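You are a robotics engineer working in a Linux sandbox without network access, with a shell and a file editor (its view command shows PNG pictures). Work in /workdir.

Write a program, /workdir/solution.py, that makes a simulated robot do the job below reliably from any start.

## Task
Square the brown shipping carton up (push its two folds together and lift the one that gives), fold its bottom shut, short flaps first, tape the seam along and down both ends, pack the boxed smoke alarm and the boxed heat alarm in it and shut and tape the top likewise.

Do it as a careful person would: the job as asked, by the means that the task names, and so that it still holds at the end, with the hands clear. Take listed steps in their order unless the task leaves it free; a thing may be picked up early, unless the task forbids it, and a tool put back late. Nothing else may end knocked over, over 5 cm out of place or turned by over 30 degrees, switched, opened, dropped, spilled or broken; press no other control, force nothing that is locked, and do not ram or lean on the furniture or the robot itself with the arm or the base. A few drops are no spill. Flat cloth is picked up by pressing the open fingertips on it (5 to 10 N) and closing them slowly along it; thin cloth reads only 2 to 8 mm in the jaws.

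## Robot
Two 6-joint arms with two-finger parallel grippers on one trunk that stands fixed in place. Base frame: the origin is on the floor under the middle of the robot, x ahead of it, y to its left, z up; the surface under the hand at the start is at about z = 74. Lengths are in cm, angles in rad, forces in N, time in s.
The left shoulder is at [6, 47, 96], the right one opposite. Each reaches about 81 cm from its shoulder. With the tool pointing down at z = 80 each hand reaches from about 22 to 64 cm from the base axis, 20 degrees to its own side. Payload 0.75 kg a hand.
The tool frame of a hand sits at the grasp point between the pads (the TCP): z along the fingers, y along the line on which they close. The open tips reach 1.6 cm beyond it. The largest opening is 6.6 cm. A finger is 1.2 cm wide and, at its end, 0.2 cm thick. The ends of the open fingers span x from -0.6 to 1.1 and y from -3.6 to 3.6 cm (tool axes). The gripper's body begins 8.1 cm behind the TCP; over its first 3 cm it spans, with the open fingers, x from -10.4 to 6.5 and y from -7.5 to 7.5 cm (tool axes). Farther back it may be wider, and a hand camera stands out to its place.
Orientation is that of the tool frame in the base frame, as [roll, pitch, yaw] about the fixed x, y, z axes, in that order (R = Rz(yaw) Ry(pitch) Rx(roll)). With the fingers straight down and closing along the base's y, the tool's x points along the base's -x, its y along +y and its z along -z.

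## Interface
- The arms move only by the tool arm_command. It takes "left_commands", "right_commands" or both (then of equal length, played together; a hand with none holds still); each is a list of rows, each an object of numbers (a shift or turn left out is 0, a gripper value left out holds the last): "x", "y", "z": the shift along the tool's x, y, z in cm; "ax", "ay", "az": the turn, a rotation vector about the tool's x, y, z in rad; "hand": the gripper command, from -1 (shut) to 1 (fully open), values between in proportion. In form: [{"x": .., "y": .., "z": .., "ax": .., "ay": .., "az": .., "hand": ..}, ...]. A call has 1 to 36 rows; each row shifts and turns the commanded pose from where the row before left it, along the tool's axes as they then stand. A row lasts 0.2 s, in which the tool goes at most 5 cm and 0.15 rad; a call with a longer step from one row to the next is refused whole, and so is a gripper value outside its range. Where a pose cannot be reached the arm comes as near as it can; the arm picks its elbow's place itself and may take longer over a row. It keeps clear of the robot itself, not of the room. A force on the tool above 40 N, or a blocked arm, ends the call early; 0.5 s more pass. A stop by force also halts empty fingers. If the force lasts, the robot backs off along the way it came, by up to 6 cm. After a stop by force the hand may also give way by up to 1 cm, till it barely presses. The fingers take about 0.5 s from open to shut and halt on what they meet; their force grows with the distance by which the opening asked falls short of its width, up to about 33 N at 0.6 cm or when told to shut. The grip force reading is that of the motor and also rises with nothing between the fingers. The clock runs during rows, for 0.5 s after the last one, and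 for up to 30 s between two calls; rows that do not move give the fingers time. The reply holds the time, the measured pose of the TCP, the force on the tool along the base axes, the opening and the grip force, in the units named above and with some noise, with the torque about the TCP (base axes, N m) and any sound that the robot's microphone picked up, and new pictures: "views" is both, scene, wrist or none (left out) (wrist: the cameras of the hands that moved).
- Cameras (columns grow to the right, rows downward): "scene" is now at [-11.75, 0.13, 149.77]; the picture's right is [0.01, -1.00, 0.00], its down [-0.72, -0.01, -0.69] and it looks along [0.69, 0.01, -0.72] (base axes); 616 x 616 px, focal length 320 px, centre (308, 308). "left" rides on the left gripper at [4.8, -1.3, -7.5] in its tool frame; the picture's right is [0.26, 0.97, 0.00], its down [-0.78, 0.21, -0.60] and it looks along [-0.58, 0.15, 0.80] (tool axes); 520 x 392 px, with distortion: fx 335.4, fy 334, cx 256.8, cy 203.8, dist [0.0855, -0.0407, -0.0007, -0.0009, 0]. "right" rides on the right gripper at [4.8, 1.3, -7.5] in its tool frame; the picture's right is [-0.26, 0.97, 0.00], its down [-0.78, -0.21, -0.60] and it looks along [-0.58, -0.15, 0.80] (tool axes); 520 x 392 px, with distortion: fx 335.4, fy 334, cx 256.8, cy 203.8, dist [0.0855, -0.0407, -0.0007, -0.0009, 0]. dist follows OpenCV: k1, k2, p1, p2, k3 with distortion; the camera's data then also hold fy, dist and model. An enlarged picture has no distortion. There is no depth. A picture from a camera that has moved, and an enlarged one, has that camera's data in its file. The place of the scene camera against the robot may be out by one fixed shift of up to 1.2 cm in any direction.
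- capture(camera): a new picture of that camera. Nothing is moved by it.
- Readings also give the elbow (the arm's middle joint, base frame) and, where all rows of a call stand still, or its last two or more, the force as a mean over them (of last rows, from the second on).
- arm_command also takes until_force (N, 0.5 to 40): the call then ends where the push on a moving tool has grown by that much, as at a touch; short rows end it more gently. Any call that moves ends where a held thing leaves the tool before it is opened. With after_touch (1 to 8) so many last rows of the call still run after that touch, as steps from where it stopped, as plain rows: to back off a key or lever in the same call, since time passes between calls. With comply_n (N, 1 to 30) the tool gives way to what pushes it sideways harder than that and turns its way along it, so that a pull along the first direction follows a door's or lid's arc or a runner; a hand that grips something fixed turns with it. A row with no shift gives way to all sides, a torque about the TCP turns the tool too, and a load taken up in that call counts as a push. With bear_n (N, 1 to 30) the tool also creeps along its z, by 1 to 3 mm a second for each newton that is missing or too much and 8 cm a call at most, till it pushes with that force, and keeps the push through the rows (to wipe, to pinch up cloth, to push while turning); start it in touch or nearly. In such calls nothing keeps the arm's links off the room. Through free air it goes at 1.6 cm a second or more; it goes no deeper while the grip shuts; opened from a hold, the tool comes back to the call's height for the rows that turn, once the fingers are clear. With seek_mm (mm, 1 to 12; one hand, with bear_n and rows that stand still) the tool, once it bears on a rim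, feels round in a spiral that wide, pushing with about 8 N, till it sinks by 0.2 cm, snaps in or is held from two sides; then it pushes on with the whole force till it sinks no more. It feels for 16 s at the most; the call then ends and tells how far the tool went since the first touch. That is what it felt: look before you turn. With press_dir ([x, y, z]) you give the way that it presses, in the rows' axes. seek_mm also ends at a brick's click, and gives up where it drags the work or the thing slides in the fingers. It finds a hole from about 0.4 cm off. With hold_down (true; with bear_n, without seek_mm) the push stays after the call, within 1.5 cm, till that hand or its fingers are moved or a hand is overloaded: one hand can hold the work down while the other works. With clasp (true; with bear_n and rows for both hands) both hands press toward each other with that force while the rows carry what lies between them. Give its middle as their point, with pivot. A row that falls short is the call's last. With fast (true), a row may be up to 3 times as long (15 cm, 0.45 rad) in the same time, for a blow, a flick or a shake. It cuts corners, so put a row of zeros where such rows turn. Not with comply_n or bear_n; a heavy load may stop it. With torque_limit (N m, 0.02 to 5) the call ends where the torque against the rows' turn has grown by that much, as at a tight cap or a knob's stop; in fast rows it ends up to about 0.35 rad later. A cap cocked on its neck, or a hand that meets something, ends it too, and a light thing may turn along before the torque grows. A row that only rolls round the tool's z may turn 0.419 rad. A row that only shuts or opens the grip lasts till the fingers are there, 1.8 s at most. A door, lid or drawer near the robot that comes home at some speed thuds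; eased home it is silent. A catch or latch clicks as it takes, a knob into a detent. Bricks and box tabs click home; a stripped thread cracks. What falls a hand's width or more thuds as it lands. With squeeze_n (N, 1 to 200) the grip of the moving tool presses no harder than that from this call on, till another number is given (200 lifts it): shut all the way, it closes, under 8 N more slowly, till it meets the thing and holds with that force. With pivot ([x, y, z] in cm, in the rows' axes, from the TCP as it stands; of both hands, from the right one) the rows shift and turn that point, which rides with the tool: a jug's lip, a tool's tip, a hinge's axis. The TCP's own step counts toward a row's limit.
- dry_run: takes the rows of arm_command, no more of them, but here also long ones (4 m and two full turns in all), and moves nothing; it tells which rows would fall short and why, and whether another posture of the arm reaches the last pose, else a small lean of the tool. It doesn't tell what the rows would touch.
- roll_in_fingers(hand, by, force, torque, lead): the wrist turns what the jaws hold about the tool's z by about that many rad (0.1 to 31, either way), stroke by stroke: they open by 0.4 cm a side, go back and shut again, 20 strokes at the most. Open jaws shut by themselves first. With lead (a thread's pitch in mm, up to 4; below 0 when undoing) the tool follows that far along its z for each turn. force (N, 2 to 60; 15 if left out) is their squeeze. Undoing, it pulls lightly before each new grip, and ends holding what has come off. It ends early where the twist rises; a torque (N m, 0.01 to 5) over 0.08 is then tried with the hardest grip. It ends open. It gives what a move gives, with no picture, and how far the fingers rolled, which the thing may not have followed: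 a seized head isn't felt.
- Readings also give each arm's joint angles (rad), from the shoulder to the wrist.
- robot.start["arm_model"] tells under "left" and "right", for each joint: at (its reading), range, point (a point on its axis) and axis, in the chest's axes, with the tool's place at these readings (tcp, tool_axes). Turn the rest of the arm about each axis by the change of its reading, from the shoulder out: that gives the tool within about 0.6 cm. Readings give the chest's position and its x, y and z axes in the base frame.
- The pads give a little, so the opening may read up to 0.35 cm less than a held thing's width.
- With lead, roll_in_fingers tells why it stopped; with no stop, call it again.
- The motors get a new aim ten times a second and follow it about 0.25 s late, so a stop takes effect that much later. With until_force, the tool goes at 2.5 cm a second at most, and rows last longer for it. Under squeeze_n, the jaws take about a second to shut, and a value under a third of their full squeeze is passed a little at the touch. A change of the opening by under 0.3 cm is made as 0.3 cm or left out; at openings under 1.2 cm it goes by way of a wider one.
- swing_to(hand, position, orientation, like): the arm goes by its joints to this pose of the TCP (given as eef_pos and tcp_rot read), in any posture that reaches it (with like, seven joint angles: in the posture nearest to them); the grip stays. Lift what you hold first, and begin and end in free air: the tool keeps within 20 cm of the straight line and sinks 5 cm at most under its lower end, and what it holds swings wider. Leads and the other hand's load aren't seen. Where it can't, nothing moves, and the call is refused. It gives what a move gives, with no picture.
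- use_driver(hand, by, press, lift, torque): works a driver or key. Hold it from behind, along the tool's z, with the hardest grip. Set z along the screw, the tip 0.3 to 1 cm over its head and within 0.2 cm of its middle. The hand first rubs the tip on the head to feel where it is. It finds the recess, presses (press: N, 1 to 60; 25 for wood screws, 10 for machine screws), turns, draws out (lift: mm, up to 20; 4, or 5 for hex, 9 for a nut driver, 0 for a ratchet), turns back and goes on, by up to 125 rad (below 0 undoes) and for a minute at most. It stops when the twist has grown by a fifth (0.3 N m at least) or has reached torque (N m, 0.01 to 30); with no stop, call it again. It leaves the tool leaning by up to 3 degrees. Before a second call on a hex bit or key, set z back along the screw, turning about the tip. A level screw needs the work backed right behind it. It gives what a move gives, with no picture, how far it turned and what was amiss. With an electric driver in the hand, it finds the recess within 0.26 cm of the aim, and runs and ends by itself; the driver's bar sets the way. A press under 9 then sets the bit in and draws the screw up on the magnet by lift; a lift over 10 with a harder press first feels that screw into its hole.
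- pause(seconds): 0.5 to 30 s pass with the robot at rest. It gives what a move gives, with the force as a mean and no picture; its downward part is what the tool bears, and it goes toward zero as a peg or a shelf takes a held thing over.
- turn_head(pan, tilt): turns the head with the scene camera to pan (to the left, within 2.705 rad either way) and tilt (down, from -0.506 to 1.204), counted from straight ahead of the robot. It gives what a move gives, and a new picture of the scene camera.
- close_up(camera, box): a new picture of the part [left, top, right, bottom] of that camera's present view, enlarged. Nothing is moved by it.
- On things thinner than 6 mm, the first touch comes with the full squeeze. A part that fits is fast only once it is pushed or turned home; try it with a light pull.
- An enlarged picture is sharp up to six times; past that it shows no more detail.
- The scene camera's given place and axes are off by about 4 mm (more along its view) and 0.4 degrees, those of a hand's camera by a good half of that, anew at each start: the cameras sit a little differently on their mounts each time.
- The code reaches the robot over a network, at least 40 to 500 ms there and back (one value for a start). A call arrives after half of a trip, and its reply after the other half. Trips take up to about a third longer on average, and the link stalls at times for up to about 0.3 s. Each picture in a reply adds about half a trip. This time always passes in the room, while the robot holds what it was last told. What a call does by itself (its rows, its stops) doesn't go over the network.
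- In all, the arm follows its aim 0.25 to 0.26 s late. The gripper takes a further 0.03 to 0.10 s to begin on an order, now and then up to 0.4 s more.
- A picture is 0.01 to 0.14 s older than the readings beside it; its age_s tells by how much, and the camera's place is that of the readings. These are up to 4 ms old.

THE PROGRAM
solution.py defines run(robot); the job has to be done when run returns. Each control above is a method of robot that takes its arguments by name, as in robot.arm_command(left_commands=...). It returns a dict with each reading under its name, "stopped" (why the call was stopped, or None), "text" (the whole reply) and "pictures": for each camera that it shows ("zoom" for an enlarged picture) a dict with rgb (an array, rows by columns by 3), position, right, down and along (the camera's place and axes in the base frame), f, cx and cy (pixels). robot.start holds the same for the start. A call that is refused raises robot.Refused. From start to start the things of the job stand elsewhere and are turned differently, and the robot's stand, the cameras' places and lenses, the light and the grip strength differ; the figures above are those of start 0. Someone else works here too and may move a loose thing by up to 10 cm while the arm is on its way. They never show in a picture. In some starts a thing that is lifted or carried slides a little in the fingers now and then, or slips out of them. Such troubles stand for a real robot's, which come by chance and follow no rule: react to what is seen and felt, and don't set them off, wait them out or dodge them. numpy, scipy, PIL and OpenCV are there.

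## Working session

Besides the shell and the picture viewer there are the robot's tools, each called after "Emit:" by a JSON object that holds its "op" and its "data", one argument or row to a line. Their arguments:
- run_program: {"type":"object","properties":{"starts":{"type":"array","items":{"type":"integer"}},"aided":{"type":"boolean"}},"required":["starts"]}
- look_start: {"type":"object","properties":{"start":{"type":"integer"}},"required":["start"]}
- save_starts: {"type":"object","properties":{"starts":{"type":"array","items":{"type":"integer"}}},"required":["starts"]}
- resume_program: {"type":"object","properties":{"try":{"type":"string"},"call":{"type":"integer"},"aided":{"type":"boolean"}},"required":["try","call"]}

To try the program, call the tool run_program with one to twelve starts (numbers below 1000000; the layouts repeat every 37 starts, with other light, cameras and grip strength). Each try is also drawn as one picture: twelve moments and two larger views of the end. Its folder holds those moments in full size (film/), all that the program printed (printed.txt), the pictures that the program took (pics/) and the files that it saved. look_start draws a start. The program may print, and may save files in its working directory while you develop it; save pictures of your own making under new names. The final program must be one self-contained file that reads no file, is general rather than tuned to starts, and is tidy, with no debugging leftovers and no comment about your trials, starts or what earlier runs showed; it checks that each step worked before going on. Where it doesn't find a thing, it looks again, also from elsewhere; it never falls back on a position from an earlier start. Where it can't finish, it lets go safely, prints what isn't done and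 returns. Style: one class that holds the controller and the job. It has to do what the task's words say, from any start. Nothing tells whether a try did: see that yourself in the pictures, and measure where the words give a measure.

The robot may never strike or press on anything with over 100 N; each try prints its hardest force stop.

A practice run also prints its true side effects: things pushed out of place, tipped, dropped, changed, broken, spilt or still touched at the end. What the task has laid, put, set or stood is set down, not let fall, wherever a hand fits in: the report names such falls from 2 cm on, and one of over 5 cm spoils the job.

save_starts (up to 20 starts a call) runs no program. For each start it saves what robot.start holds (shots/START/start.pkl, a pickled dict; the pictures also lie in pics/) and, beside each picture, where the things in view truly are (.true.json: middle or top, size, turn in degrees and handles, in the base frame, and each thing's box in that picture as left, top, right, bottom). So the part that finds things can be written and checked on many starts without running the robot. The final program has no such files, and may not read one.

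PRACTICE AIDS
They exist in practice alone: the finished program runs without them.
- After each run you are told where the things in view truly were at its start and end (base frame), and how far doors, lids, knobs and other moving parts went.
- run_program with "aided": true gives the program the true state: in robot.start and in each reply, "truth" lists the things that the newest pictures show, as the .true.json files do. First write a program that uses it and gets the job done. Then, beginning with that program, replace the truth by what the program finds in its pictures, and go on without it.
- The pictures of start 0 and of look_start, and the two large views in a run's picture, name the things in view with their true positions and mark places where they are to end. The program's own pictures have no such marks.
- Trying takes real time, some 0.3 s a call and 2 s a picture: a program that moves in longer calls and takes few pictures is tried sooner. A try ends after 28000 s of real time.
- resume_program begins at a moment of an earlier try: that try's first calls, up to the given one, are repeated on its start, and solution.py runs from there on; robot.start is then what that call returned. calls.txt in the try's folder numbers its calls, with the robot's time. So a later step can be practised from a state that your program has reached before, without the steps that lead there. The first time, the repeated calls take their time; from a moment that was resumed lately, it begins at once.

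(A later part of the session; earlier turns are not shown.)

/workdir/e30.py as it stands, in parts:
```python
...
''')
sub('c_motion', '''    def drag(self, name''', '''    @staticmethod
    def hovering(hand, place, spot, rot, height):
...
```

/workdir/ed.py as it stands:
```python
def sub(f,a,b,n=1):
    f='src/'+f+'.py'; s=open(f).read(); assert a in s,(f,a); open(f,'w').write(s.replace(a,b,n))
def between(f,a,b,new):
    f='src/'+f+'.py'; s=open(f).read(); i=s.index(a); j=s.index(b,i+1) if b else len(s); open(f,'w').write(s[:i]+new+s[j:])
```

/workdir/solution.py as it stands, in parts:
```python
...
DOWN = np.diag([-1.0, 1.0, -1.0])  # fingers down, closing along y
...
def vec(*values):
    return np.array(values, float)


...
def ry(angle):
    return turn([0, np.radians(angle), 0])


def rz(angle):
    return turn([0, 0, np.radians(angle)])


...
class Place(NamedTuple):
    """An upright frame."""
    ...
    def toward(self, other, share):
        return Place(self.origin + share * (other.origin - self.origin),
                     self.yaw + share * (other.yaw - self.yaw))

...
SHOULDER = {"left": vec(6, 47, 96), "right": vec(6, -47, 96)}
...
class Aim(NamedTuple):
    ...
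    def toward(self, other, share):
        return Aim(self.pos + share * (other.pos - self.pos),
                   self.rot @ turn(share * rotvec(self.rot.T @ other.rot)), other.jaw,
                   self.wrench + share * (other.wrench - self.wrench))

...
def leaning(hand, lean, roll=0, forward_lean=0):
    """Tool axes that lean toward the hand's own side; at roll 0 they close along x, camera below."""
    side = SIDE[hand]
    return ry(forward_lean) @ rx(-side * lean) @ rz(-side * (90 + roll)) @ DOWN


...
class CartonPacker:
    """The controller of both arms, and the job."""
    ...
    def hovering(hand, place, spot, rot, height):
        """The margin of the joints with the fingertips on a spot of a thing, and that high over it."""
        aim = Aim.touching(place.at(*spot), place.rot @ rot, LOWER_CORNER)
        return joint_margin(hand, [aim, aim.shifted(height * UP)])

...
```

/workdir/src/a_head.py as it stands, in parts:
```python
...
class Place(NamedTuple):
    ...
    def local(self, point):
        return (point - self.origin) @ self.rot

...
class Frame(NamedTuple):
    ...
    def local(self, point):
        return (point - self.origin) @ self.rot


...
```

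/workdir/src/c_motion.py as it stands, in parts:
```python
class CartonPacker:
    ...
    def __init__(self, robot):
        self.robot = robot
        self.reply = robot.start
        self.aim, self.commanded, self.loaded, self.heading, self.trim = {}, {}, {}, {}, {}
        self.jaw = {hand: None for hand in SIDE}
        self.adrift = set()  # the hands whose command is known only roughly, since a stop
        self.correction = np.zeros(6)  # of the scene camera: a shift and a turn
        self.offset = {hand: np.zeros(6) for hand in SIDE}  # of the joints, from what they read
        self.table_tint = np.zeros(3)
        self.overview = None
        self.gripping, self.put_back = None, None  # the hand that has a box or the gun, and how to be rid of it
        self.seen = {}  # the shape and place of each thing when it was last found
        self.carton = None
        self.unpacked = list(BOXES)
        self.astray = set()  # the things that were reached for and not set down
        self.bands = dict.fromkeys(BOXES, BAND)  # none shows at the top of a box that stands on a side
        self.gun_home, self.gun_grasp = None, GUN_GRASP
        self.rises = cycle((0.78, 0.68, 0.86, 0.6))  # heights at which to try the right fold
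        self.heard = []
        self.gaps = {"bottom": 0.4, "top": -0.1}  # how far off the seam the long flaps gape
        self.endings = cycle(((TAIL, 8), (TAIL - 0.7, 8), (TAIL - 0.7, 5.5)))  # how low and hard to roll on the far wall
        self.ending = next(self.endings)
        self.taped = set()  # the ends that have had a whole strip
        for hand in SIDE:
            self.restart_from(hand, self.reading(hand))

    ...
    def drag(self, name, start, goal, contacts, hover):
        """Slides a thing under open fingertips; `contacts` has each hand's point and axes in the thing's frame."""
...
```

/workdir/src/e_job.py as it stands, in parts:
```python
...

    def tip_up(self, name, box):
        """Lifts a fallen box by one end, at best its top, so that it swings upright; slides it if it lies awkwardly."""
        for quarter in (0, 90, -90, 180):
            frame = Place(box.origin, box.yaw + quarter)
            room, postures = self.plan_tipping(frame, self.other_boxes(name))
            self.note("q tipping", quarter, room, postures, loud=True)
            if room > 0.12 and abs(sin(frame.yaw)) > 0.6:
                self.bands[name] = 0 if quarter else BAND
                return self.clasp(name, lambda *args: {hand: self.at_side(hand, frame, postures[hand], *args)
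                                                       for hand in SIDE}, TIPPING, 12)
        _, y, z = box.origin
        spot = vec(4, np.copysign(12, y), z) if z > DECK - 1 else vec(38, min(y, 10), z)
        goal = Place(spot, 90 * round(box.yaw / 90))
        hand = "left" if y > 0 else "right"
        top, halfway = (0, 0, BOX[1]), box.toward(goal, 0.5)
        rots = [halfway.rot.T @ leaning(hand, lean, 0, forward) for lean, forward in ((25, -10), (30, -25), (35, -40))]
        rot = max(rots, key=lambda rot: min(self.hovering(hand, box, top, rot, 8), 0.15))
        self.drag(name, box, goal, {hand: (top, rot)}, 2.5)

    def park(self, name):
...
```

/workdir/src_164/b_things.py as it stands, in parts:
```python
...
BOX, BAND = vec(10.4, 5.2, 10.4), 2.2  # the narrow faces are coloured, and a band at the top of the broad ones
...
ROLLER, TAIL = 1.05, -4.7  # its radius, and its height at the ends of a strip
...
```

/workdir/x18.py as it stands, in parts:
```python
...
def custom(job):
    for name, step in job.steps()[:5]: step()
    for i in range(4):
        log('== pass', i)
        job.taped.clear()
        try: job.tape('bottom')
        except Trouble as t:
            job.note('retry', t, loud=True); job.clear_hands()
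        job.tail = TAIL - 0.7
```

```bash
cd /workdir && sed -n 630,869p src/e_job.py
```

```text
        self.settle("right")
        self.grip("right", HANDLE, self.return_gun)
        self.gun_grasp = GUN_GRASP
        self.move(1.0, right=self.gun_aim(place, 6))
        self.move(right=self.gun_aim(place, 30))

    def return_gun(self):
        """Lowers the gun well away from the other things, if the wrist allows, and carries it low to its place."""
        place = self.within_reach(self.gun_home) or self.gun_home
        lane = GUN_LANE if joint_margin("right", [self.gun_aim(low, 9) for low in (GUN_LANE, place)]) > 0 else place
        self.travel(right=self.gun_aim(lane, 30))
        self.move(2.5, right=[self.gun_aim(lane, 9), self.gun_aim(place, 9), self.gun_aim(place, 3)])
        self.settle("right")
        self.move(0.5, right=self.gun_aim(place, 0.6 + self.gun_grasp.pos[2] - GUN_GRASP.pos[2]))
        self.touch_down("right")
        self.release("right", 5.5)
        self.move(2.0, right=self.aim["right"].shifted(20 * UP))
        self.go_home("right")
        self.astray.remove("tape gun")

    @property
    def roller(self):
        return (GUN_ROLLER - self.gun_grasp.pos) @ self.gun_grasp.rot

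    def rolling(self, along, height, tilt, force=(0, 0), frame=None):
        """The gun upright, tilted forward by `tilt`, its roller at that point of the seam's plane."""
        frame = frame or self.carton
        gun = frame.rot @ rx(-tilt) @ -np.eye(3)[::-1]
        push = frame.rot @ vec(0, *force)
        give = GUN_GIVE * (push @ gun[:, 1]) * gun[:, 1]
        spot = frame.at(GUN_DRIFT * (END + along), along, height)
        aim = Aim.touching(spot + give, gun @ self.gun_grasp.rot, self.roller, 0, push)
        weight = np.r_[GUN_WEIGHT * UP, np.cross(gun @ (GUN_MIDDLE - self.gun_grasp.pos), GUN_WEIGHT * UP) / 100]
        return aim._replace(wrench=aim.wrench + weight)

    def measure_gun(self):
        """Holds the gun upright and edge on to the camera, and sees how it sits in the fingers."""
        self.gun_grasp = GUN_GRASP._replace(rot=ry(-GUN_SAG) @ GUN_GRASP.rot)
        self.travel(right=self.rolling(0, 0, 0, frame=Place(vec(38, -40, TABLE + 14), 51)))
        view = self.look(self.aim["right"].pos - 4 * UP, 21)
        self.gun_grasp, share = view.fit_grasp(gun_shape, self.measured("right"), self.gun_grasp)
        self.note("gun held", self.gun_grasp.pos, np.degrees(rotvec(self.gun_grasp.rot @ GUN_GRASP.rot.T)), share)
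        sag = np.degrees(np.linalg.norm(rotvec(self.gun_grasp.rot @ GUN_GRASP.rot.T)))
        if share < 0.25 or sag > 13 or np.linalg.norm(self.gun_grasp.pos - GUN_GRASP.pos) > 1.6:
            raise Trouble("the tape gun has slid in the fingers")

    def roll(self, *legs, speed=0.8, limit=2.8):
        """Rolls through the legs; gives how far the roller ends from the last one (along, height)."""
        self.move(speed, right=[self.rolling(*leg) for leg in legs])
        aim = self.aim["right"]
        miss = (self.tool_point("right", self.roller) - aim.pos - aim.rot @ self.roller) @ self.carton.rot
        self.note("roll", np.round(legs[-1][:3], 1), miss)
        if np.linalg.norm(miss) > limit:
            raise Trouble("the roller left its track")
        return miss[1:]

    def hold_from_side(self):
        def aim(x, y, z, push=0):
            return Aim.touching(self.carton.at(x, y, z), self.carton.rot @ rz(120) @ leaning("right", 40),
                                LOWER_CORNER, 0, -push * UP)

        self.lift(3, "left")
        self.move(left=self.aim["left"].shifted(self.carton.rot @ vec(0, 8, 6)))
        self.travel(left=aim(7, 9, 9))
        self.move(1.5, left=[aim(6, 4, 3), aim(6, 4, 0.6), aim(6, 4, 0.6, 12)])

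    def stick_tape(self):
        """Sticks the tape low on the first end wall, which takes it only near its middle; gives the roller's place."""
        start, middle = self.rolling(-END - ROLLER - 3, 3, 0), self.carton
        self.travel(right=start.shifted(vec(-3, -10, 0)))
        self.move(2.0, right=start)
        self.heard.clear()
        for lane in (0, 0.9, -0.9):
            self.carton, wall, press = Place(middle.at(lane, 0, 0), middle.yaw), -END - ROLLER, (8, 0)
            self.move(2.0, right=self.rolling(wall - 2, TAIL, -5))
            self.settle("right", limit=4)
            wall += self.roll((wall, TAIL, -5), (wall, TAIL, -5, press))[0]
            wall += self.roll((wall, TAIL, -5, press), (wall, -1.5, -5, press))[0]
            if self.heard[-2:] == ["rip", "rip"]:
                return wall
            self.note("lane", lane, loud=True)
            self.roll((wall - 1, -1.5, -5), (wall - 3, -1.5, -5))
        raise Trouble("the tape did not stick to the first end wall")

    def roll_up(self, wall):
        """Rolls up the first end wall and over its edge; gives the roller's place there."""
        for height in np.arange(0, 3.7, 0.4):
            if self.roll((wall, height, -5, (8, 0)), limit=7)[0] > 2:
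                break
        self.heard.clear()
        top = ROLLER + 1.5 * BOARD
        top += self.roll((wall + 3.2, height, -5), (wall + 3.2, top, -5, (0, -8)))[1]
        return wall + END + ROLLER, top

    def roll_over(self, edge, top):
        """Rolls on until the roller has dropped over the far edge; gives the wall's place and the roller's lag.

        The tape's pull and the friction of the joints hold it up by that much more than usual.
        """
        levels = [0.0]
        for beyond in (-1.5, *np.arange(-0.7, 3, 0.5)):
            tilt = np.interp(beyond, [-1.5, -0.7], [50, 56])
            ahead, above = self.roll((edge + beyond, top, tilt, (0, -8)), limit=4.5)
            if above < -1.1 or levels[-1] - 0.2 < above < max(levels) - 0.7:
                self.note("far edge")
                return edge + beyond + ahead - 0.75, max(above + 1.5, -0.3)
            levels.append(above)
        raise Trouble("the roller did not get to the end of the seam")

    def roll_down(self, wall, brink):
        """Rolls down the far wall from the height of its brink, and tilts the gun back until its blade cuts.

        The roller is drawn clear of the edge before it presses, or it would climb back over it.
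        """
        tail, push = self.ending
        press, rips = (-push, 0), self.heard.count("rip")
        wall += self.roll((wall + 0.5, brink + 0.4, 58, (0, -8)), (wall, brink - 0.9, 62, (-4, -3)),
                          (wall, brink - 1.8, 65, press))[0]
        if "snap" in self.heard:
            raise Trouble("the tape broke")
        for low in brink + tail - vec(0, 0.8, 1.6):
            miss = self.roll((wall, low, 65, press))
            if self.heard.count("rip") > rips + 1:
                break
        wall, low = vec(wall, low) + miss * vec(1, -1)
        self.heard.clear()
        for tilt in (56, *range(48, 20, -4)):
            self.roll((wall, low, tilt, (-5, 0)), limit=4)
            if "snap" in self.heard:
                break
        self.roll((wall + 1, low, tilt), (wall + 3, low, tilt), (wall + 3, 6, 30), speed=1.5)

    def lay_tape(self):
        """Lays one strip. The gun droops in the pads as it tilts, and does so further once the roller hangs free."""
        self.measure_gun()
        middle, top = self.roll_up(self.stick_tape())
        top += self.roll((middle - 3, top, -5, (1, -8)))[1]
        self.note("on top")
        self.hold_from_side()
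        droop = self.roll((middle + 5, top, 17, (1, -8)), (middle + 9, top, 35, (1, -8)))[1]
        wall, lag = self.roll_over(middle + END, top + droop)
        self.roll_down(wall, top - ROLLER - BOARD + 2 * droop - 1.8 * lag)

    def hold_shut(self, end):
        """Presses both long flaps down with the open left fingertips, near the end of the seam.

        If one finger misses its flap, the other one shoves the carton toward it.
        """
        def aim(height, push=0.0):
            return Aim.touching(carton.at(self.gaps[end], 7.5, 0.6 + height), carton.rot @ leaning("left", 35),
                                LOWER_CORNER, OPEN, -push * UP)

        carton = self.carton
        self.travel(left=aim(12))
        self.move(left=aim(7.5))
        self.settle("left")
        self.confirm("carton")
        self.move(1.2, left=[aim(5), aim(2.5, 5), aim(0, 9), aim(0, 12)])
        self.note("held shut", self.carton.local(self.tool_point("left", LOWER_CORNER)))
        self.find_carton(end)
        shove = carton.local(self.carton.origin)[0]
        if abs(shove) > 1:
            self.gaps[end] += np.copysign(0.4, shove)
            raise Trouble("a long flap was not pressed down")

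    def tape(self, end):
        if end not in self.taped:
            self.slide(TAPING, end)
            self.hold_shut(end)
            self.take_gun(self.ready_gun())
            self.lay_tape()
            self.taped.add(end)
            self.lift(5, "left")
            self.go_home("left")
            self.move(right=self.rolling(0, 8, 30))
            self.return_gun()
        if not self.shows_tape(end):
            self.taped.remove(end)
            self.ending = next(self.endings)
            raise Trouble("the tape has a gap or ends short")
        self.tidy_gun()

    def tidy_gun(self):
        """Makes sure that the gun lies as it did at first."""
        for tries_left in (2, 1, 0):
            gun = self.ready_gun()
            if gun.distance(self.gun_home) < 3.5 and abs(wrap(gun.yaw - self.gun_home.yaw)) < 22:
                return
            if tries_left:
                self.take_gun(gun)
                self.return_gun()
        raise Trouble("the tape gun is not back in its place")

    def shows_tape(self, end):
        """Whether tape, more orange than the board beside it, shows all along the seam and down the near end wall."""
        def orange(lanes, y, z):
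            return np.median(view.sample(view.tint, np.array([self.carton.at(x, y, z) for x in lanes])) @ vec(0, 1, 1))

        self.find_carton(end)
        view = self.look(self.carton.origin, 18)
        strip = [(y, 1.5 * BOARD) for y in np.arange(-11, 11.1, 0.5)] + [(END, -z) for z in np.arange(1.1, 6.2, 0.5)]
        contrast = [orange((-1, 0, 1), *spot) - orange((-7, -6, -5, 5, 6, 7), *spot) for spot in strip]
        self.note("taped", sliding_window_view(contrast, 4).max(axis=1).min())
        return sliding_window_view(contrast, 4).max(axis=1).min() > 0.17

    # ------------------------------------------------------------------------ the job

    def get_ready(self):
        for hand in SIDE:
            self.swing(hand, self.reading(hand).shifted(UP))
        self.go_home(*SIDE)
        self.calibrate()
        self.gun_home = self.find_gun()

    def steps(self):
        return [("getting ready", lambda: self.persist(self.get_ready)),
                ("setting the boxes aside", lambda: self.persist(self.park_boxes, tries=8)),
                ("squaring the carton up", lambda: self.persist(self.square_up, tries=8)),
                ("standing the carton bottom up", lambda: self.persist(self.stand_up)),
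                ("folding the bottom shut", lambda: self.persist(self.fold_shut, "bottom")),
                ("taping the bottom", lambda: self.persist(self.tape, "bottom", tries=8)),
                ("turning the carton over", lambda: self.persist(self.turn_over)),
                ("packing the alarms", self.pack),
                ("folding the top shut", lambda: self.persist(self.fold_shut, "top")),
                ("taping the top", lambda: self.persist(self.tape, "top", tries=8))]

    def run(self):
        steps = self.steps()
        for index, (_, step) in enumerate(steps):
            try:
                step()
            except (Trouble, self.robot.Refused) as trouble:
                print(f"Not done, because {trouble}: " + ", ".join(name for name, _ in steps[index:]) + ".")
                with suppress(Trouble, self.robot.Refused):
                    self.clear_hands()
                return


def run(robot):
    CartonPacker(robot).run()
```

```bash
cd /workdir && cat src/a_head.py
```

```text
"""Erects a flat shipping carton, tapes its bottom, packs two boxed alarms and tapes its top.

Lengths are in cm, forces in N and angles in degrees, except for joint angles (rad).
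A carton's frame has y along the seam, z up, and its origin in the middle of the
opening that faces up, level with the hinges of the short flaps.
"""
import re
from contextlib import suppress
from functools import cache, partial
from itertools import cycle, product, takewhile
from typing import NamedTuple, Optional

import cv2
import numpy as np
from numpy.lib.stride_tricks import sliding_window_view
from scipy.optimize import least_squares, minimize
from scipy.spatial.transform import Rotation

SIDE = {"left": 1, "right": -1}
OTHER = {"left": "right", "right": "left"}
UP = np.array([0.0, 0.0, 1.0])
DOWN = np.diag([-1.0, 1.0, -1.0])  # fingers down, closing along y


class Trouble(Exception):
    """A step of the job did not work."""


def vec(*values):
    return np.array(values, float)


def unit(v):
    return v / np.linalg.norm(v)


def turn(rotvec):
    return Rotation.from_rotvec(rotvec).as_matrix()


def rotvec(rot):
    return Rotation.from_matrix(rot).as_rotvec()


def rx(angle):
    return turn([np.radians(angle), 0, 0])


def ry(angle):
    return turn([0, np.radians(angle), 0])


def rz(angle):
    return turn([0, 0, np.radians(angle)])


def sin(angle):
    return np.sin(np.radians(angle))


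def cos(angle):
    return np.cos(np.radians(angle))


def wrap(angle, period=360):
    return (angle + period / 2) % period - period / 2


class Place(NamedTuple):
    """An upright frame."""
    origin: np.ndarray
    yaw: float

    @property
    def rot(self):
        return rz(self.yaw)

    def at(self, x, y, z):
        return self.origin + self.rot @ vec(x, y, z)

    def local(self, point):
        return (point - self.origin) @ self.rot

    def raised(self, height):
        return Place(self.origin + height * UP, self.yaw)

    def level(self, z):
        return self.raised(z - self.origin[2])

    def toward(self, other, share):
        return Place(self.origin + share * (other.origin - self.origin),
                     self.yaw + share * (other.yaw - self.yaw))

    def distance(self, other):
        return np.linalg.norm((other.origin - self.origin)[:2])


class Frame(NamedTuple):
    """The frame of a thing that need not be upright."""
    origin: np.ndarray
    rot: np.ndarray

    @classmethod
    def held(cls, pose, grasp):
        """From the pose of the tool, and from its pose in the thing's frame."""
        rot = pose.rot @ grasp.rot.T
        return cls(pose.pos - rot @ grasp.pos, rot)

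    def local(self, point):
        return (point - self.origin) @ self.rot


# ---------------------------------------------------------------------------- the arms

SHOULDER = {"left": vec(6, 47, 96), "right": vec(6, -47, 96)}
JOINT_SIGN = {"left": vec(-1, 1, 1, -1, 1, -1), "right": np.ones(6)}
JOINT_LOW = vec(-3.054, -1.815, 0.035, -3.054, 0.1, -3.054)  # the wrist bends one way only
JOINT_HIGH = vec(3.054, 1.221, 3.106, 3.054, 2.199, 3.054)
UPPER_ARM, FOREARM, HAND = vec(5.96, 0, 30), 30.0, 19.98
REACH = 59.5  # from shoulder to wrist; a straighter arm follows poorly
STIFFNESS = vec(74, 270, 280, 74, 160, 11)  # N m / rad
FRICTION = vec(2.8, 0.6, 7.1, 3.8, 4.5, 2.6) / 1000  # rad by which a moving joint trails
SHOULDER_FRICTION = 0.029  # more of it, per metre that the hand reaches out
SAG = 9.2  # weight of the hand that the controller does not make up for
OPEN = 6.6


def forward(hand, q):
    """TCP position, tool axes and Jacobian (m, rad) at the joint angles q."""
    upper = turn([0, 0, q[0]]) @ turn([0, q[1], 0])
    lower = upper @ turn([0, q[2], 0])
    rolled = lower @ turn([0, 0, q[3]])
    rot = rolled @ turn([0, q[4], 0]) @ turn([0, 0, q[5]])
    elbow = SHOULDER[hand] + upper @ UPPER_ARM
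    wrist = elbow + FOREARM * lower[:, 2]
    tcp = wrist + HAND * rot[:, 2]
    axes = np.array([UP, upper[:, 1], upper[:, 1], lower[:, 2], rolled[:, 1], rot[:, 2]])
    pivots = np.array([SHOULDER[hand]] * 2 + [elbow] + [wrist] * 3)
    return tcp, rot, np.vstack([np.cross(axes, tcp - pivots).T / 100, axes.T])


def inverse(hand, pos, rot):
    """Joint angles for a pose; out of reach, the arm is stretched toward it."""
    wrist = pos - HAND * rot[:, 2] - SHOULDER[hand]
    upper, offset = np.linalg.norm(UPPER_ARM), np.arctan2(UPPER_ARM[0], UPPER_ARM[2])
    bend = np.arccos(np.clip((wrist @ wrist - upper ** 2 - FOREARM ** 2) / (2 * upper * FOREARM), -1, 1))
    waist = np.arctan2(wrist[1], wrist[0])
    shoulder = (np.arctan2(np.hypot(*wrist[:2]), wrist[2]) - offset
                - np.arctan2(FOREARM * np.sin(bend), upper + FOREARM * np.cos(bend)))
    rest = (turn([0, 0, waist]) @ turn([0, shoulder + bend + offset, 0])).T @ rot
    return vec(waist, shoulder, bend + offset, np.arctan2(rest[1, 2], rest[0, 2]),
               np.arccos(np.clip(rest[2, 2], -1, 1)), np.arctan2(rest[2, 1], -rest[2, 0]))


class Aim(NamedTuple):
    """A pose of the TCP, the opening, and the force and torque (N m) to exert there."""
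    pos: np.ndarray
    rot: np.ndarray
    jaw: Optional[float] = None
    wrench: np.ndarray = np.zeros(6)

    @classmethod
    def touching(cls, point, rot, tip, jaw=None, force=(0, 0, 0)):
        """Puts the tool's point `tip` at `point` and pushes there with `force`."""
        lever = rot @ tip
        return cls(point - lever, rot, jaw, np.r_[force, np.cross(lever, force) / 100])

    def shifted(self, shift):
        return self._replace(pos=self.pos + shift)

    def slack(self):
        return self._replace(wrench=np.zeros(6))

    def toward(self, other, share):
        return Aim(self.pos + share * (other.pos - self.pos),
                   self.rot @ turn(share * rotvec(self.rot.T @ other.rot)), other.jaw,
                   self.wrench + share * (other.wrench - self.wrench))

    def steps_to(self, other, shift, angle):
        """How many rows it takes to the other aim, with the push changing gently, too."""
        return max(1, int(np.ceil(max(np.linalg.norm(other.pos - self.pos) / shift,
                                      np.linalg.norm(rotvec(self.rot.T @ other.rot)) / angle,
                                      np.linalg.norm((other.wrench - self.wrench)[:3]) / 4))))


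def offset_pose(hand, pose, offset):
    """Where the tool is if the joints stand that far from those of the pose."""
    return Aim(*forward(hand, inverse(hand, pose.pos, pose.rot) + offset)[:2])


def joint_margin(hand, aims):
    """How far (rad) the arm keeps from its limits and from being stretched along these aims."""
    q = np.array([inverse(hand, aim.pos, aim.rot) for aim in aims])
    if len(q) > 1 and np.abs(np.diff(q, axis=0)).max() > np.pi:
        return -1.0
    return min((q - JOINT_LOW).min(), (JOINT_HIGH - q).min(), q[:, 2].min() - 0.3)


def drawn_in(hand, aim):
    """The aim, moved level toward the shoulder as far as it takes to keep the arm bent."""
    wrist = aim.pos - HAND * aim.rot[:, 2] - SHOULDER[hand]
    share = np.sqrt(max(REACH ** 2 - wrist[2] ** 2, 0)) / np.hypot(*wrist[:2])
    return aim.shifted(min(share - 1, 0) * wrist * vec(1, 1, 0))


@cache
def hand_outline(jaw):
    """Points on the outside of the gripper, in its tool frame."""
    points = []
    for share in np.linspace(0, 1, 5):
        half, thick, z = 0.6 + 2.3 * share, 0.2 + 2.5 * share, 1.6 - 6.2 * share
        points += [(x * half, y * (jaw / 2 + t), z) for x in (-1, 1) for y in (-1, 1) for t in (0, thick)]
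    for xs, ys, zs in (((-2, 2), (-7.5, -4, 0, 4, 7.5), (-7.3, -9.8)), ((2, 6.3), (-2.5, 2.5), (-6.8, -9)),
                       ((-11.5, -8, -4), (-2.7, 2.7), (-9.7, -13.8)), ((-4, 3), (-3.5, 3.5), (-16, -23))):
        points += [(x, y, z) for x in xs for y in ys for z in zs]
    return np.array(points, float)


def outline_at(aim, jaw=OPEN):
    return aim.pos + hand_outline(jaw) @ aim.rot.T


def leaning(hand, lean, roll=0, forward_lean=0):
    """Tool axes that lean toward the hand's own side; at roll 0 they close along x, camera below."""
    side = SIDE[hand]
    return ry(forward_lean) @ rx(-side * lean) @ rz(-side * (90 + roll)) @ DOWN


HOME = {hand: Aim(vec(30, side * 40, 112), leaning(hand, 20, -60)) for hand, side in SIDE.items()}
```

```bash
cd /workdir && cat src/d_see.py; cat src/z_dev.py
```

```text
    # ------------------------------------------------------------------------ looking

    def look(self, centre=None, size=0):
        """The scene, or so many centimetres all round a point of it."""
        if centre is None or self.overview is None:
            picture = self.robot.capture(camera="scene")["pictures"]["scene"]
            self.overview = View(picture, self.correction, self.table_tint)
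        if centre is None:
            return self.overview
        limit = vec(*self.overview.tint.shape[1::-1])
        half = min(size * self.overview.scale(centre), limit.min() / 2)
        middle = np.clip(self.overview.pixels(centre), half, limit - half)
        box = np.r_[middle - half, middle + half].astype(int).tolist()
        return View(self.robot.close_up(camera="scene", box=box)["pictures"]["zoom"], self.correction, self.table_tint)

    def look_at(self, shape, place, *form):
        points = np.vstack(sum(shape(UP, *form).values(), []))
        low, high = points.min(axis=0), points.max(axis=0)
        return self.look(place.at(*(low + high) / 2), np.linalg.norm(high - low) / 2 + 7)

    def look_from(self, hand):
        """What the camera of a hand at rest shows."""
        picture = self.robot.close_up(camera=hand, box=HAND_VIEW)["pictures"]["zoom"]
        read, pose = self.reading(hand), self.measured(hand)
        rot = pose.rot @ read.rot.T
        placed = {axis: rot @ picture[axis] for axis in ("right", "down", "along")}
        placed["position"] = pose.pos + rot @ (picture["position"] - read.pos)
        return View({**picture, **placed}, np.zeros(6), self.table_tint)

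    def face(self, pan=0.0, tilt=1.1):
        self.reply = self.robot.turn_head(pan=pan, tilt=tilt)
        self.overview = View(self.reply["pictures"]["scene"], self.correction, self.table_tint)

    def edge_on(self, hand, point, lean, forward_lean):
        """Shut fingertips at that point, turned so that the scene camera sees their sharp outline."""
        along = leaning(hand, lean, 0, forward_lean)[:, 2]
        closing = unit(np.cross(along, point - self.overview.position))
        return Aim.touching(point, np.column_stack([np.cross(closing, along), closing, along]), TIP, 0)

    def sight_fingertips(self):
        """Shows the fingertips to the scene camera in many postures; gives the clear sightings."""
        sightings = []
        for x, spread, z, *leans in POSTURES:
            middle = vec(x, -8, z)
            self.travel(**{hand: self.edge_on(hand, middle + vec(0, side * spread, 0), *leans)
                           for hand, side in SIDE.items()})
            view = self.look(middle, spread + 8)
            for hand in SIDE:
                pixel, match = view.fingertips(self.reading(hand))
                self.note("tip", hand, self.tool_point(hand, TIP), (pixel - view.pixels(self.tool_point(hand, TIP))) / view.scale(middle), match)
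                if match > 0.75:
                    sightings.append((hand, self.reading(hand), view, pixel))
        self.go_home(*SIDE)
        return sightings

    def calibrate(self):
        """Learns the table's colour, how the camera sits and how far the joints stand from what they read."""
        self.face()
        tint = self.overview.sample(self.overview.tint, cuboid(range(28, 54), range(-70, 10), [TABLE]))
        tint = tint[tint[:, 2] > 0.6 * np.percentile(tint[:, 2], 60)]
        self.table_tint = np.median(tint[tint[:, 1] < np.percentile(tint[:, 1], 20) + 0.03], axis=0)

        def misses(values):
            self.correction = values[:6] * CAMERA_PLAY
            self.offset = dict(zip(SIDE, values[6:].reshape(2, 6) * JOINT_PLAY))
            for hand, reading, view, pixel in sightings:
                view.correct(self.correction)
                pose = offset_pose(hand, reading, self.offset[hand])
                tip = pose.pos + pose.rot @ SEEN_TIP
                yield (view.pixels(tip) - pixel) / view.scale(tip)

        def errors(values):
            spreads = np.ravel(list(misses(values))) / 0.12
            return np.r_[spreads / (1 + spreads ** 2 / 4) ** 0.25, values]

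        sightings = []
        for _ in range(3):
            self.offset = {hand: np.zeros(6) for hand in SIDE}
            sightings += self.sight_fingertips()
            for limit in (1.0, 0.5, 0.5):
                values = least_squares(errors, np.zeros(18)).x
                sightings = [seen for seen, miss in zip(sightings, list(misses(values))) if np.hypot(*miss) < limit]
            self.note("calibrated", len(sightings), self.correction * np.repeat([1, 57.3], 3), *[57.3 * o for o in self.offset.values()], np.std(list(misses(values))))
            if all(sum(seen[0] == hand for seen in sightings) >= 7 for hand in SIDE):
                self.overview = None
                return
        raise Trouble("the fingertips were not seen clearly")

    def find(self, name, shape, spots, yaws, forms=((),), guess=None):
        """Looks for a thing where it is expected, then all over, then with the head turned; gives place and form."""
        for gaze in ((), (), (0.35, 0.95), (-0.45, 0.95)):
            if gaze:
                self.face(*gaze)
            guess = guess or self.look().search(shape, spots, yaws, forms)
            *found, share = self.look_at(shape, *guess).fit(shape, *guess) if guess else [0]
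            if gaze:
                self.face()
            self.note("seen", name, *found[:1], share, *found[1:])
            if share > 0.3 and found[0].distance(guess[0]) < 5:
                self.seen[name] = (lambda eye: shape(eye, *found[1:])), found[0]
                return found
            guess = None
        raise Trouble(f"the {name} was not found")

    def confirm(self, name):
        """Checks that a thing is where it was found, as far as the hands next to it let that be seen."""
        shape, place = self.seen[name]
        view = self.look_at(shape, place)
        best = view.fit(shape, place)[0]
        (area, share), (best_area, _) = view.cover(shape, place), view.cover(shape, best)
        self.note("still", place, best, area, best_area, share)
        leeway = 1.2 if name == "carton" else 0.5
        if share < 0.05 or best_area > min(1.1 * area + 1.5, area + 18) and best.distance(place) > leeway:
            raise Trouble(f"the {name} has been moved")

    def find_box(self, name):
        return self.find(name, box_shape(BOXES[name], self.bands[name]), BOX_SPOTS, range(0, 180, 30))[0]

    def find_fallen(self, name):
        """The place of a box or the gun if it looks more as if it had fallen over than as it should."""
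        def best(shape):
            guess = self.look().search(shape, spots, range(0, 360, 30), [()])
            return (shape, *self.look_at(shape, *guess).fit(shape, *guess)) if guess else (shape, None, 0)

        if name not in self.astray:
            return None
        if name in BOXES:
            usual, spots = box_shape(BOXES[name], self.bands[name]), BOX_SPOTS
            shapes = [fallen_box_shape(BOXES[name])]
        else:
            usual, spots, shapes = gun_shape, GUN_SPOTS, [flipped_gun_shape, *STANDING_GUNS]
        shape, place, share = max(map(best, shapes), key=lambda found: found[2])
        self.note("fallen", name, shapes.index(shape), place, share, best(usual)[2], loud=True)
        if share < max(best(usual)[2] + 0.1, 0.2):
            return None
        self.seen[name] = shape, place
        return place

    def find_gun(self):
        return self.find("tape gun", gun_shape, GUN_SPOTS, range(-180, 180, 20))[0]

    def find_tube(self, guess=None):
        """The place of the lying carton, and the angle of its short walls."""
        spots = cuboid(range(24, 60, 4), range(-44, 24, 4), [TABLE])
        tube, angle = self.find("carton", tube_shape, spots, range(-45, 46, 15), [[2], [25], [55], [88]], guess)
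        return tube, np.clip(angle, 0, 135)

    def find_carton(self, end, is_open=False):
        """Notes where the carton stands with that end up; gives how far its upper long flaps are bent in."""
        spots = cuboid(range(22, 60, 3), range(-36, 20, 3), [HINGES[end]])
        shape, bend = partial(carton_shape, hinges=HINGES[end]), 0 if is_open else 62
        place = self.carton.level(HINGES[end])
        yaws = place.yaw + np.arange(-45, 46, 15)
        self.carton, bend = self.find("carton", shape, spots, yaws, [[bend]], (place, bend))
        return bend

# ============================================================================ DEV
import sys, base64, json, pickle, time, traceback
np.set_printoptions(precision=2, suppress=True, linewidth=170)
STATE, FIRST, LAST, NOTES, LOUD = None, 0, 99, True, False
#CONFIG


def fmt(x):
    if isinstance(x, Place): return '(%.1f %.1f %.1f|%.0f)' % (*x.origin, x.yaw)
    if isinstance(x, (float, np.floating)): return '%.2f' % x
    return str(x)


def log(*a, loud=False):
    s = ' '.join(map(fmt, a)); open('log.txt', 'a').write(s + '\n')
    if loud or LOUD: print(s)


class Counting:
    def __init__(self, robot, n):
        self._r, self.n, self.start, self.Refused, self.heard, self.T, self.pic = robot, n, robot.start, robot.Refused, [], {}, None

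    def __getattr__(self, name):
        def call(**kw):
            self.n += 1
            r = getattr(self._r, name)(**kw)
            if r.get('pictures'):
                self.pic = next(iter(r['pictures'].values())); self.truth = r.get('truth') or []
                self.T = {t['name'].replace('brown shipping carton ', ''): t for t in self.truth}
            for l in r['text'].split('\n'):
                if l.startswith('heard'):
                    self.heard.append(l[7:])
                    if set(l[7:].replace(',', ' ').split()) - {'rip', 'snap'}: log('  HEARD', self.n, l[:100], loud=True)
                elif name not in ('dry_run', 'capture', 'close_up', 'turn_head') and not l.startswith(('hardest', 'stops so', 'time', 'left_', 'right_', 'chest', 'head', 'left joints', 'right joints', 'truth')) and l.strip():
                    log('  TEXT', self.n, l[:110], loud='left the tool' not in l)
            return r
        return call


def true_place(T, name, guess):
    if name in BOXES:
        t = T['boxed ' + name]; return Place(vec(*t['centre'][:2], t['foot_top_z'][0]), guess.yaw + wrap(t['yaw'] - guess.yaw, 180))
    if name == 'tape gun':
        t = T['red tape gun']; return Place(vec(*t['centre'][:2], TABLE), t['yaw'])
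    if name == 'carton' and guess.origin[2] > 75: return true_carton(T, guess)
    t = T['inside']; p = Place(vec(*t['top'][:2], TABLE), t['yaw'] + 90)
    return Place(p.at(5.7, -8.5, 0), p.yaw)


class Dev(CartonPacker):
    def save(self, tag, **more):
        cam, name = self.robot.pic, 'g%03d_%s' % (self.robot.n, tag.replace(' ', '_'))
        cv2.imwrite(name + '.png', cam['rgb'][:, :, ::-1])
        json.dump({k: (v.tolist() if hasattr(v, 'tolist') else v) for k, v in cam.items() if k != 'rgb'} | {'truth': self.robot.truth, 'corr': self.correction.tolist(), 'tint': self.table_tint.tolist(), 'read': {k: v for k, v in self.reply.items() if k.startswith(('left', 'right'))}} | more, open(name + '.json', 'w'))

    def state(self):
        T = self.robot.T; g = lambda n, k='now': T.get(n, {}).get(k)
        try: c = fmt(true_carton(T, self.carton))
        except Exception: c = ''
        r = lambda x: '-' if x is None else '%.0f' % x
        if 'back wall' in T and 'left wall' in T and abs(g('left wall', 'centre')[2] - 88.9) > 0.5 and (g('left bottom flap') or 0) < 5: c += ' %s %s' % (np.array(g('left wall', 'centre')), np.array(g('back wall', 'centre')))
        return f"| {c} wall {r(g('left wall'))} B {' '.join(r(g(n + ' bottom flap')) for n in ('left', 'right', 'front', 'back'))} T {' '.join(r(g(n + ' top flap')) for n in ('left', 'right', 'front', 'back'))}" + self.gun_state()

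    def gun_state(self):
        t = self.robot.T.get('red tape gun')
        if not t or t['centre'][2] < 82 or 'handles' not in t: return ''
        try: K = true_carton(self.robot.T, self.carton)
        except Exception: return ''
        c, h = K.local(np.array(t['centre']))[0], K.local(np.array(t['handles'][0]))[0]
        return ' gun x %.1f tilt %s' % (c + (c - h) * 1.5, t.get('tilt'))

    def note(self, tag, *a, loud=False):
        s = ''
        if tag == 'seen':
            if isinstance(a[1], Place):
                self.save(a[0], place=[*a[1].origin, a[1].yaw])
                try:
                    t = true_place(self.robot.T, a[0], a[1]); e = (a[1].origin - t.origin)[:2]; s = 'ERR %.2f %.2f %.1f' % (*e, wrap(a[1].yaw - t.yaw))
                    if a[0] in ('carton', 'lying carton'): s += ' ' + self.state()
                except Exception: pass
        elif tag in ('tip', 'box held', 'gun held'): self.save(tag, offset=[o.tolist() for o in self.offset.values()])
        elif tag == 'still': self.save(tag, place=[*a[0].origin, a[0].yaw])
        elif tag not in ('roll', 'calibrated') and not tag.startswith('q ') and (NOTES is True or any(tag.startswith(n) for n in NOTES) or tag in ('end', 'failed', 'retry')):
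            self.look(self.carton.origin if self.carton else vec(38, -10, 80), 30); self.save(tag); s = self.state()
        log(self.robot.n, tag, *a, ' '.join(self.robot.heard), s, loud=loud); self.robot.heard.clear()

    def checkpoint(self, tag):
        st = {k: v for k, v in self.__dict__.items() if k not in ('robot', 'reply', 'overview', 'put_back', 'gun_rest', 'rises', 'endings', 'seen')}
        plain = lambda v: ({'_t': type(v).__name__, 'v': tuple(v)} if isinstance(v, (Aim, Place)) else {k: plain(x) for k, x in v.items()} if isinstance(v, dict) else v)
        open('cp_%03d_%s.b64' % (self.robot.n, tag.replace(' ', '_')), 'wb').write(base64.b64encode(pickle.dumps((self.robot.n, plain(st)))))
        log('==', self.robot.n, 't=%.0f' % self.reply['time'], tag)


def true_carton(T, guess):
    yaws = [np.degrees(np.arctan2(t['axis'][1], t['axis'][0])) for n, t in T.items() if 'flap' in n and n[0] in 'fb']
    yaws = yaws or [np.degrees(np.arctan2(t['axis'][1], t['axis'][0])) + 90 for n, t in T.items() if 'flap' in n]
    yaw = guess.yaw + np.mean([wrap(y + 90 - guess.yaw, 180) for y in yaws])
    walls = {n: np.array(T[n]['centre']) for n in ('left wall', 'right wall', 'back wall', 'brown shipping carton') if n in T}
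    for a, b in (('left wall', 'right wall'), ('back wall', 'brown shipping carton')):
        if a in walls and b in walls: return Place((walls[a] + walls[b]) / 2, yaw)
    cs = []
    for n, w in walls.items():
        d = rz(yaw) @ (vec(0, 12.17, 0) if n[0] in 'lr' else vec(8.67, 0, 0))
        cs.append(min((w + d, w - d), key=lambda c: np.linalg.norm((c - guess.origin)[:2])))
    return Place(np.mean(cs, axis=0), yaw)


def run(robot):
    n, st = pickle.loads(base64.b64decode(STATE)) if STATE else (0, {})
    job = Dev(Counting(robot, n))
    rich = lambda v: ({'Aim': Aim, 'Place': Place}[v['_t']](*v['v']) if '_t' in v else {k: rich(x) for k, x in v.items()}) if isinstance(v, dict) else v
    job.__dict__.update(rich(st))
    if 'gun_rest' in st: job.gun_home = job.gun_rest
    try:
        if 'custom' in globals(): return custom(job)
        for i, (name, step) in enumerate(job.steps()):
            if FIRST <= i <= LAST:
                job.checkpoint('%d %s' % (i, name)); step()
        job.checkpoint('%d end' % (LAST + 1)); job.note('end', loud=True)
    except Exception:
        log('FAILED', repr(sys.exc_info()[1])[:200], [f'{f.name}:{f.lineno}' for f in traceback.extract_tb(sys.exc_info()[2])][1:], loud=True); job.note('failed', loud=True)
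```

```bash
cd /workdir && cat > q4.py <<'EOF'
import numpy as np
from solution import *
np.set_printoptions(precision=2, suppress=True, linewidth=170)
for x,y,yaw in ((63,7.5,171),(66,12,100),(58,0,30),(62,20,45),(50,10,0),(66,5,0),(60,-3,10),(60,35,0),(45,30,20),(30,20,40),(30,0,40)):
    box=Place(vec(x,y,74),yaw); goal=Place(vec(38,min(y,10),74),90*round(yaw/90)); h='left' if y>0 else 'right'; half=box.toward(goal,.5)
    out=[]
    d=half.origin-SHOULDER[h]; az=np.degrees(np.arctan2(d[1],d[0]))
    for R in [leaning(h,25,0,-10)]+[rz(az)@ry(-a)@DOWN for a in (15,25,35,45)]:
        rot=half.rot.T@R
        out.append('%.2f/%.2f'%(CartonPacker.hovering(h,box,(0,0,5.2),rot,8),CartonPacker.hovering(h,goal,(0,0,5.2),rot,16)))
    print(x,y,yaw,*out,sep=' | ')
EOF
python3 q4.py
```

```text
63 | 7.5 | 171 | -0.11/0.29 | -0.10/0.60 | -0.10/0.34 | 0.17/0.13 | 0.26/0.18
66 | 12 | 100 | -0.11/0.35 | -0.10/0.54 | -0.10/0.27 | 0.18/0.01 | 0.22/0.15
58 | 0 | 30 | -0.11/0.39 | -0.10/0.45 | -0.11/0.53 | 0.08/0.33 | 0.19/0.27
62 | 20 | 45 | 0.38/0.53 | 0.24/0.55 | 0.37/0.28 | 0.34/0.05 | 0.13/0.17
50 | 10 | 0 | 0.51/0.30 | 0.44/0.54 | 0.46/0.26 | 0.17/-0.00 | -0.02/0.14
66 | 5 | 0 | -0.11/0.35 | -0.10/0.58 | -0.11/0.36 | -0.13/0.11 | 0.08/0.12
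60 | -3 | 10 | -0.11/0.35 | -0.10/0.53 | -0.10/0.41 | 0.15/0.17 | 0.25/0.13
60 | 35 | 0 | 0.47/0.30 | 0.50/0.57 | 0.46/0.34 | 0.23/0.18 | 0.18/0.26
45 | 30 | 20 | 0.37/0.39 | 0.41/0.54 | 0.14/0.26 | -0.03/-0.03 | -0.00/0.02
30 | 20 | 40 | -0.02/0.50 | 0.34/0.57 | 0.15/0.34 | 0.19/0.18 | 0.23/0.27
30 | 0 | 40 | 0.43/0.40 | 0.58/0.45 | 0.39/0.49 | 0.18/0.25 | 0.19/0.17
```

```bash
cd /workdir && cat > e31.py <<'EOF'
import sys; sys.path.insert(0,'/workdir')
from ed import *
sub('e_job', '''        top, halfway = (0, 0, BOX[1]), box.toward(goal, 0.5)
        rots = [halfway.rot.T @ leaning(hand, lean, 0, forward) for lean, forward in ((25, -10), (30, -25), (35, -40))]
        rot = max(rots, key=lambda rot: min(self.hovering(hand, box, top, rot, 8), 0.15))
        self.drag(name, box, goal, {hand: (top, rot)}, 2.5)
''', '''        self.drag_box(name, box, goal, hand)
''')
sub('e_job', '''    def tip_up(self, name, box):
''', '''    def drag_box(self, name, box, goal, hand):
        """Slides a fallen box, with the hand leaning toward its shoulder as far as suits the arm."""
        def ease(rot):
            return min(self.hovering(hand, box, top, rot, 8), self.hovering(hand, goal, top, rot, 16), 0.15)

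        top, halfway = (0, 0, BOX[1]), box.toward(goal, 0.5)
        x, y, _ = halfway.local(SHOULDER[hand])
        rots = [rz(np.degrees(np.arctan2(-y, -x))) @ ry(-lean) @ DOWN for lean in (25, 15, 35, 45)]
        self.drag(name, box, goal, {hand: (top, max(rots, key=ease))}, 2.5)

    def tip_up(self, name, box):
''')
sub('e_job', '''        goal = Place(spot, 90 * round(box.yaw / 90))
        hand = "left" if y > 0 else "right"
        self.drag_box(name, box, goal, hand)
''', '''        self.drag_box(name, box, Place(spot, 90 * round(box.yaw / 90)), "left" if y > 0 else "right")
''')
sub('c_motion', '''        self.endings = cycle(((TAIL, 8), (TAIL - 0.7, 8), (TAIL - 0.7, 5.5)))  # how low and hard to roll on the far wall
''', '''        self.endings = cycle(((TAIL, 8), (TAIL - 0.7, 8), (TAIL - 0.7, 5.5)))  # height and push on the far wall
''')
EOF
python3 e31.py && ls x*.py && grep -l -i "topple\|fallen" x*.py; head -40 x7.py x8.py x9.py 2>/dev/null; cat build.py
```

```text
x.py
x1.py
x10.py
x11.py
x12.py
x13.py
x14.py
x15.py
x16.py
x17.py
x18.py
x2.py
x3.py
x4.py
x5.py
x6.py
x7.py
x8.py
x9.py
x_clasp.py
x_topple.py
xpic.py
x13.py
x_clasp.py
x_topple.py
==> x7.py <==


def custom(job):
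    self = job
    self.lay_out()
    fold = self.break_open(0.78); self.lift(12, "right")
    fold, angle = self.find_tube(fold)
    def show(tag):
        self.look(vec(38, -5, 82), 30); self.save(tag); T = self.robot.T
        w = T.get('left wall', {}); b = T.get('back wall', {})
        log(self.robot.n, tag, 'L', fold.local(self.tool_point('left', UPPER_CORNER)), 'Rmiss', self.miss('right'), 'felt', self.felt('left').round(1), self.felt('right').round(1), 'wall', w.get('now'), fold.local(np.array(w.get('centre', [0,0,0]))), fold.local(np.array(b.get('centre', [0,0,0]))), loud=True)
    show('start')
    self.travel(right=self.astride(fold, angle, 9))
    self.move(1.0, right=self.astride(fold, angle))
    self.move(1.5, right=[self.astride(fold, a) for a in np.linspace(angle, 60, 8)[1:]])
    show('60')
    self.move(left=self.at_fold("left", fold, 0, 0.9, (0, 0, -5), 46))
    show('left')
    for a in range(68, 101, 4):
        self.move(1.0, right=self.astride(fold, a)); show(str(a))

==> x8.py <==
def custom(job):
    job.get_ready()
    job.persist(job.park_boxes); 
    tube, _ = job.find_tube()
    job.drag_flat(tube, 2, Place(vec(38, -4, TABLE), 0))
    home = job.gun_home
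    for x, y, yaw in ((37, -56, -10), (36, -53, -20), (35, -58, 0)):
        job.gun_home = Place(vec(x, y, TABLE), yaw)
        try: job.relay_gun(job.find_gun(), 1)
        except Trouble as t: log('LAYING FAILED', t, loud=True); job.clear_hands()
        job.gun_home = home
        g = job.find_gun(); log('lies', g, job.within_reach(g), loud=True)
        job.persist(job.tidy_gun)
        log('back', job.find_gun(), home, loud=True)

==> x9.py <==
def true_roller(job):
    job.look(job.carton.origin, 32)
    t = job.robot.T.get('red tape gun')
    if not t or 'handles' not in t: return 'no gun'
    K = true_carton(job.robot.T, job.carton); K = Place(vec(*K.origin[:2], job.carton.origin[2]), K.yaw)
    c, h = K.local(np.array(t['centre'])), K.local(np.array(t['handles'][0]))
    d = (h - c)[1:]; tilt = np.degrees(np.arctan2(d[0], d[1])) - np.degrees(np.arctan2(1.69, 9.38))
    r = c + rx(-tilt) @ vec(0, 5.15, -14.3)
    seen = K.local(job.tool_point('right', job.roller))
    return 'TRUE %.2f %.2f tilt %.0f x %.1f | read %s F %s' % (r[1], r[2], tilt, c[0], seen, (np.array(job.reply['right_force']) @ K.rot))

def custom(job):
    roll = job.roll
    def logged(*legs, **kw):
        try: return roll(*legs, **kw)
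        finally:
            if legs[-1][2] == 65: log('   ', legs[-1][3:], true_roller(job))
    job.roll = logged
    for i in range(PASSES):
        job.taped.clear()
        job.persist(job.tape, END_)
PASSES, END_ = 6, 'bottom'
import sys,glob,re
# build.py final | build.py [first last] [cp=run:call] [truth=0] [notes=a,b] [x=file]
parts=''.join(open(f).read() for f in sorted(glob.glob('src/[a-f]_*.py')))
a=sys.argv[1:]
if a==['final']:
    parts=re.sub(r'\n *self\.(note|checkpoint)\(.*','',parts)
    open('solution.py','w').write(parts.rstrip()+'\n'); sys.exit()
o=dict(x.split('=') for x in a if '=' in x); n=[int(x) for x in a if '=' not in x]
cfg=''
if n: cfg+='FIRST,LAST=%d,%d\n'%tuple(n)
if 'cp' in o:
    r,c=o['cp'].split(':'); f=glob.glob('runs/%s*/cp_%03d_*'%(r,int(c)))[0]; print(f); cfg+='STATE=%r\n'%open(f).read()
if 'loud' in o: cfg+='LOUD=True\n'
if 'notes' in o: cfg+='NOTES=%r\n'%[x for x in o['notes'].split(',') if x]
open('solution.py','w').write(parts+open('src/z_dev.py').read().replace('#CONFIG',cfg)+(open(o['x']).read() if 'x' in o else ''))
```

```bash
cd /workdir && cat x_topple.py; sed -i 's/job.tail = TAIL - 0.7/job.ending = next(job.endings)/' x18.py; python3 build.py notes=x x=x18.py && python3 -c "import solution"
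```

```text
def custom(job):
    job.get_ready()
    boxes = {n: job.find_box(n) for n in BOXES}
    k = int(job.robot.start['left_eef_pos'][0] * 100)
    name = sorted(boxes, key=lambda n: boxes[n].origin[0])[k % 2]
    box = boxes[name]; other = [b for n, b in boxes.items() if n != name][0]
    d = max((1, -1), key=lambda d: min(np.linalg.norm(box.at(0, 8 * d, 0) - other.origin), 13) - 2 * max(box.at(0, 13 * d, 0)[1] - 27, 0) - 2 * max(box.at(0, 13 * d, 0)[0] - 62, 0) - 2 * max(26 - box.at(0, 13 * d, 0)[0], 0))
    a = lambda y, z: Aim.touching(box.at(0, d * y, z), leaning('left', 8, 0, -15), TIP, 0)
    job.travel(left=a(-5, 20)); job.move(2.0, left=[a(-5, 9.7), a(-3.5, 9.7)]); job.move(4.8, left=[a(1, 11), a(5.5, 11)]); job.move(left=a(5.5, 22)); job.go_home('left')
    job.look(); t = job.robot.T.get('boxed ' + name); log('toppled', name, t['centre'], t['yaw'], t['tilt'], loud=True)
    job.astray = {name}
    job.checkpoint('toppled')
    job.persist(job.park_boxes, tries=6)
    job.note('end', loud=True)
```

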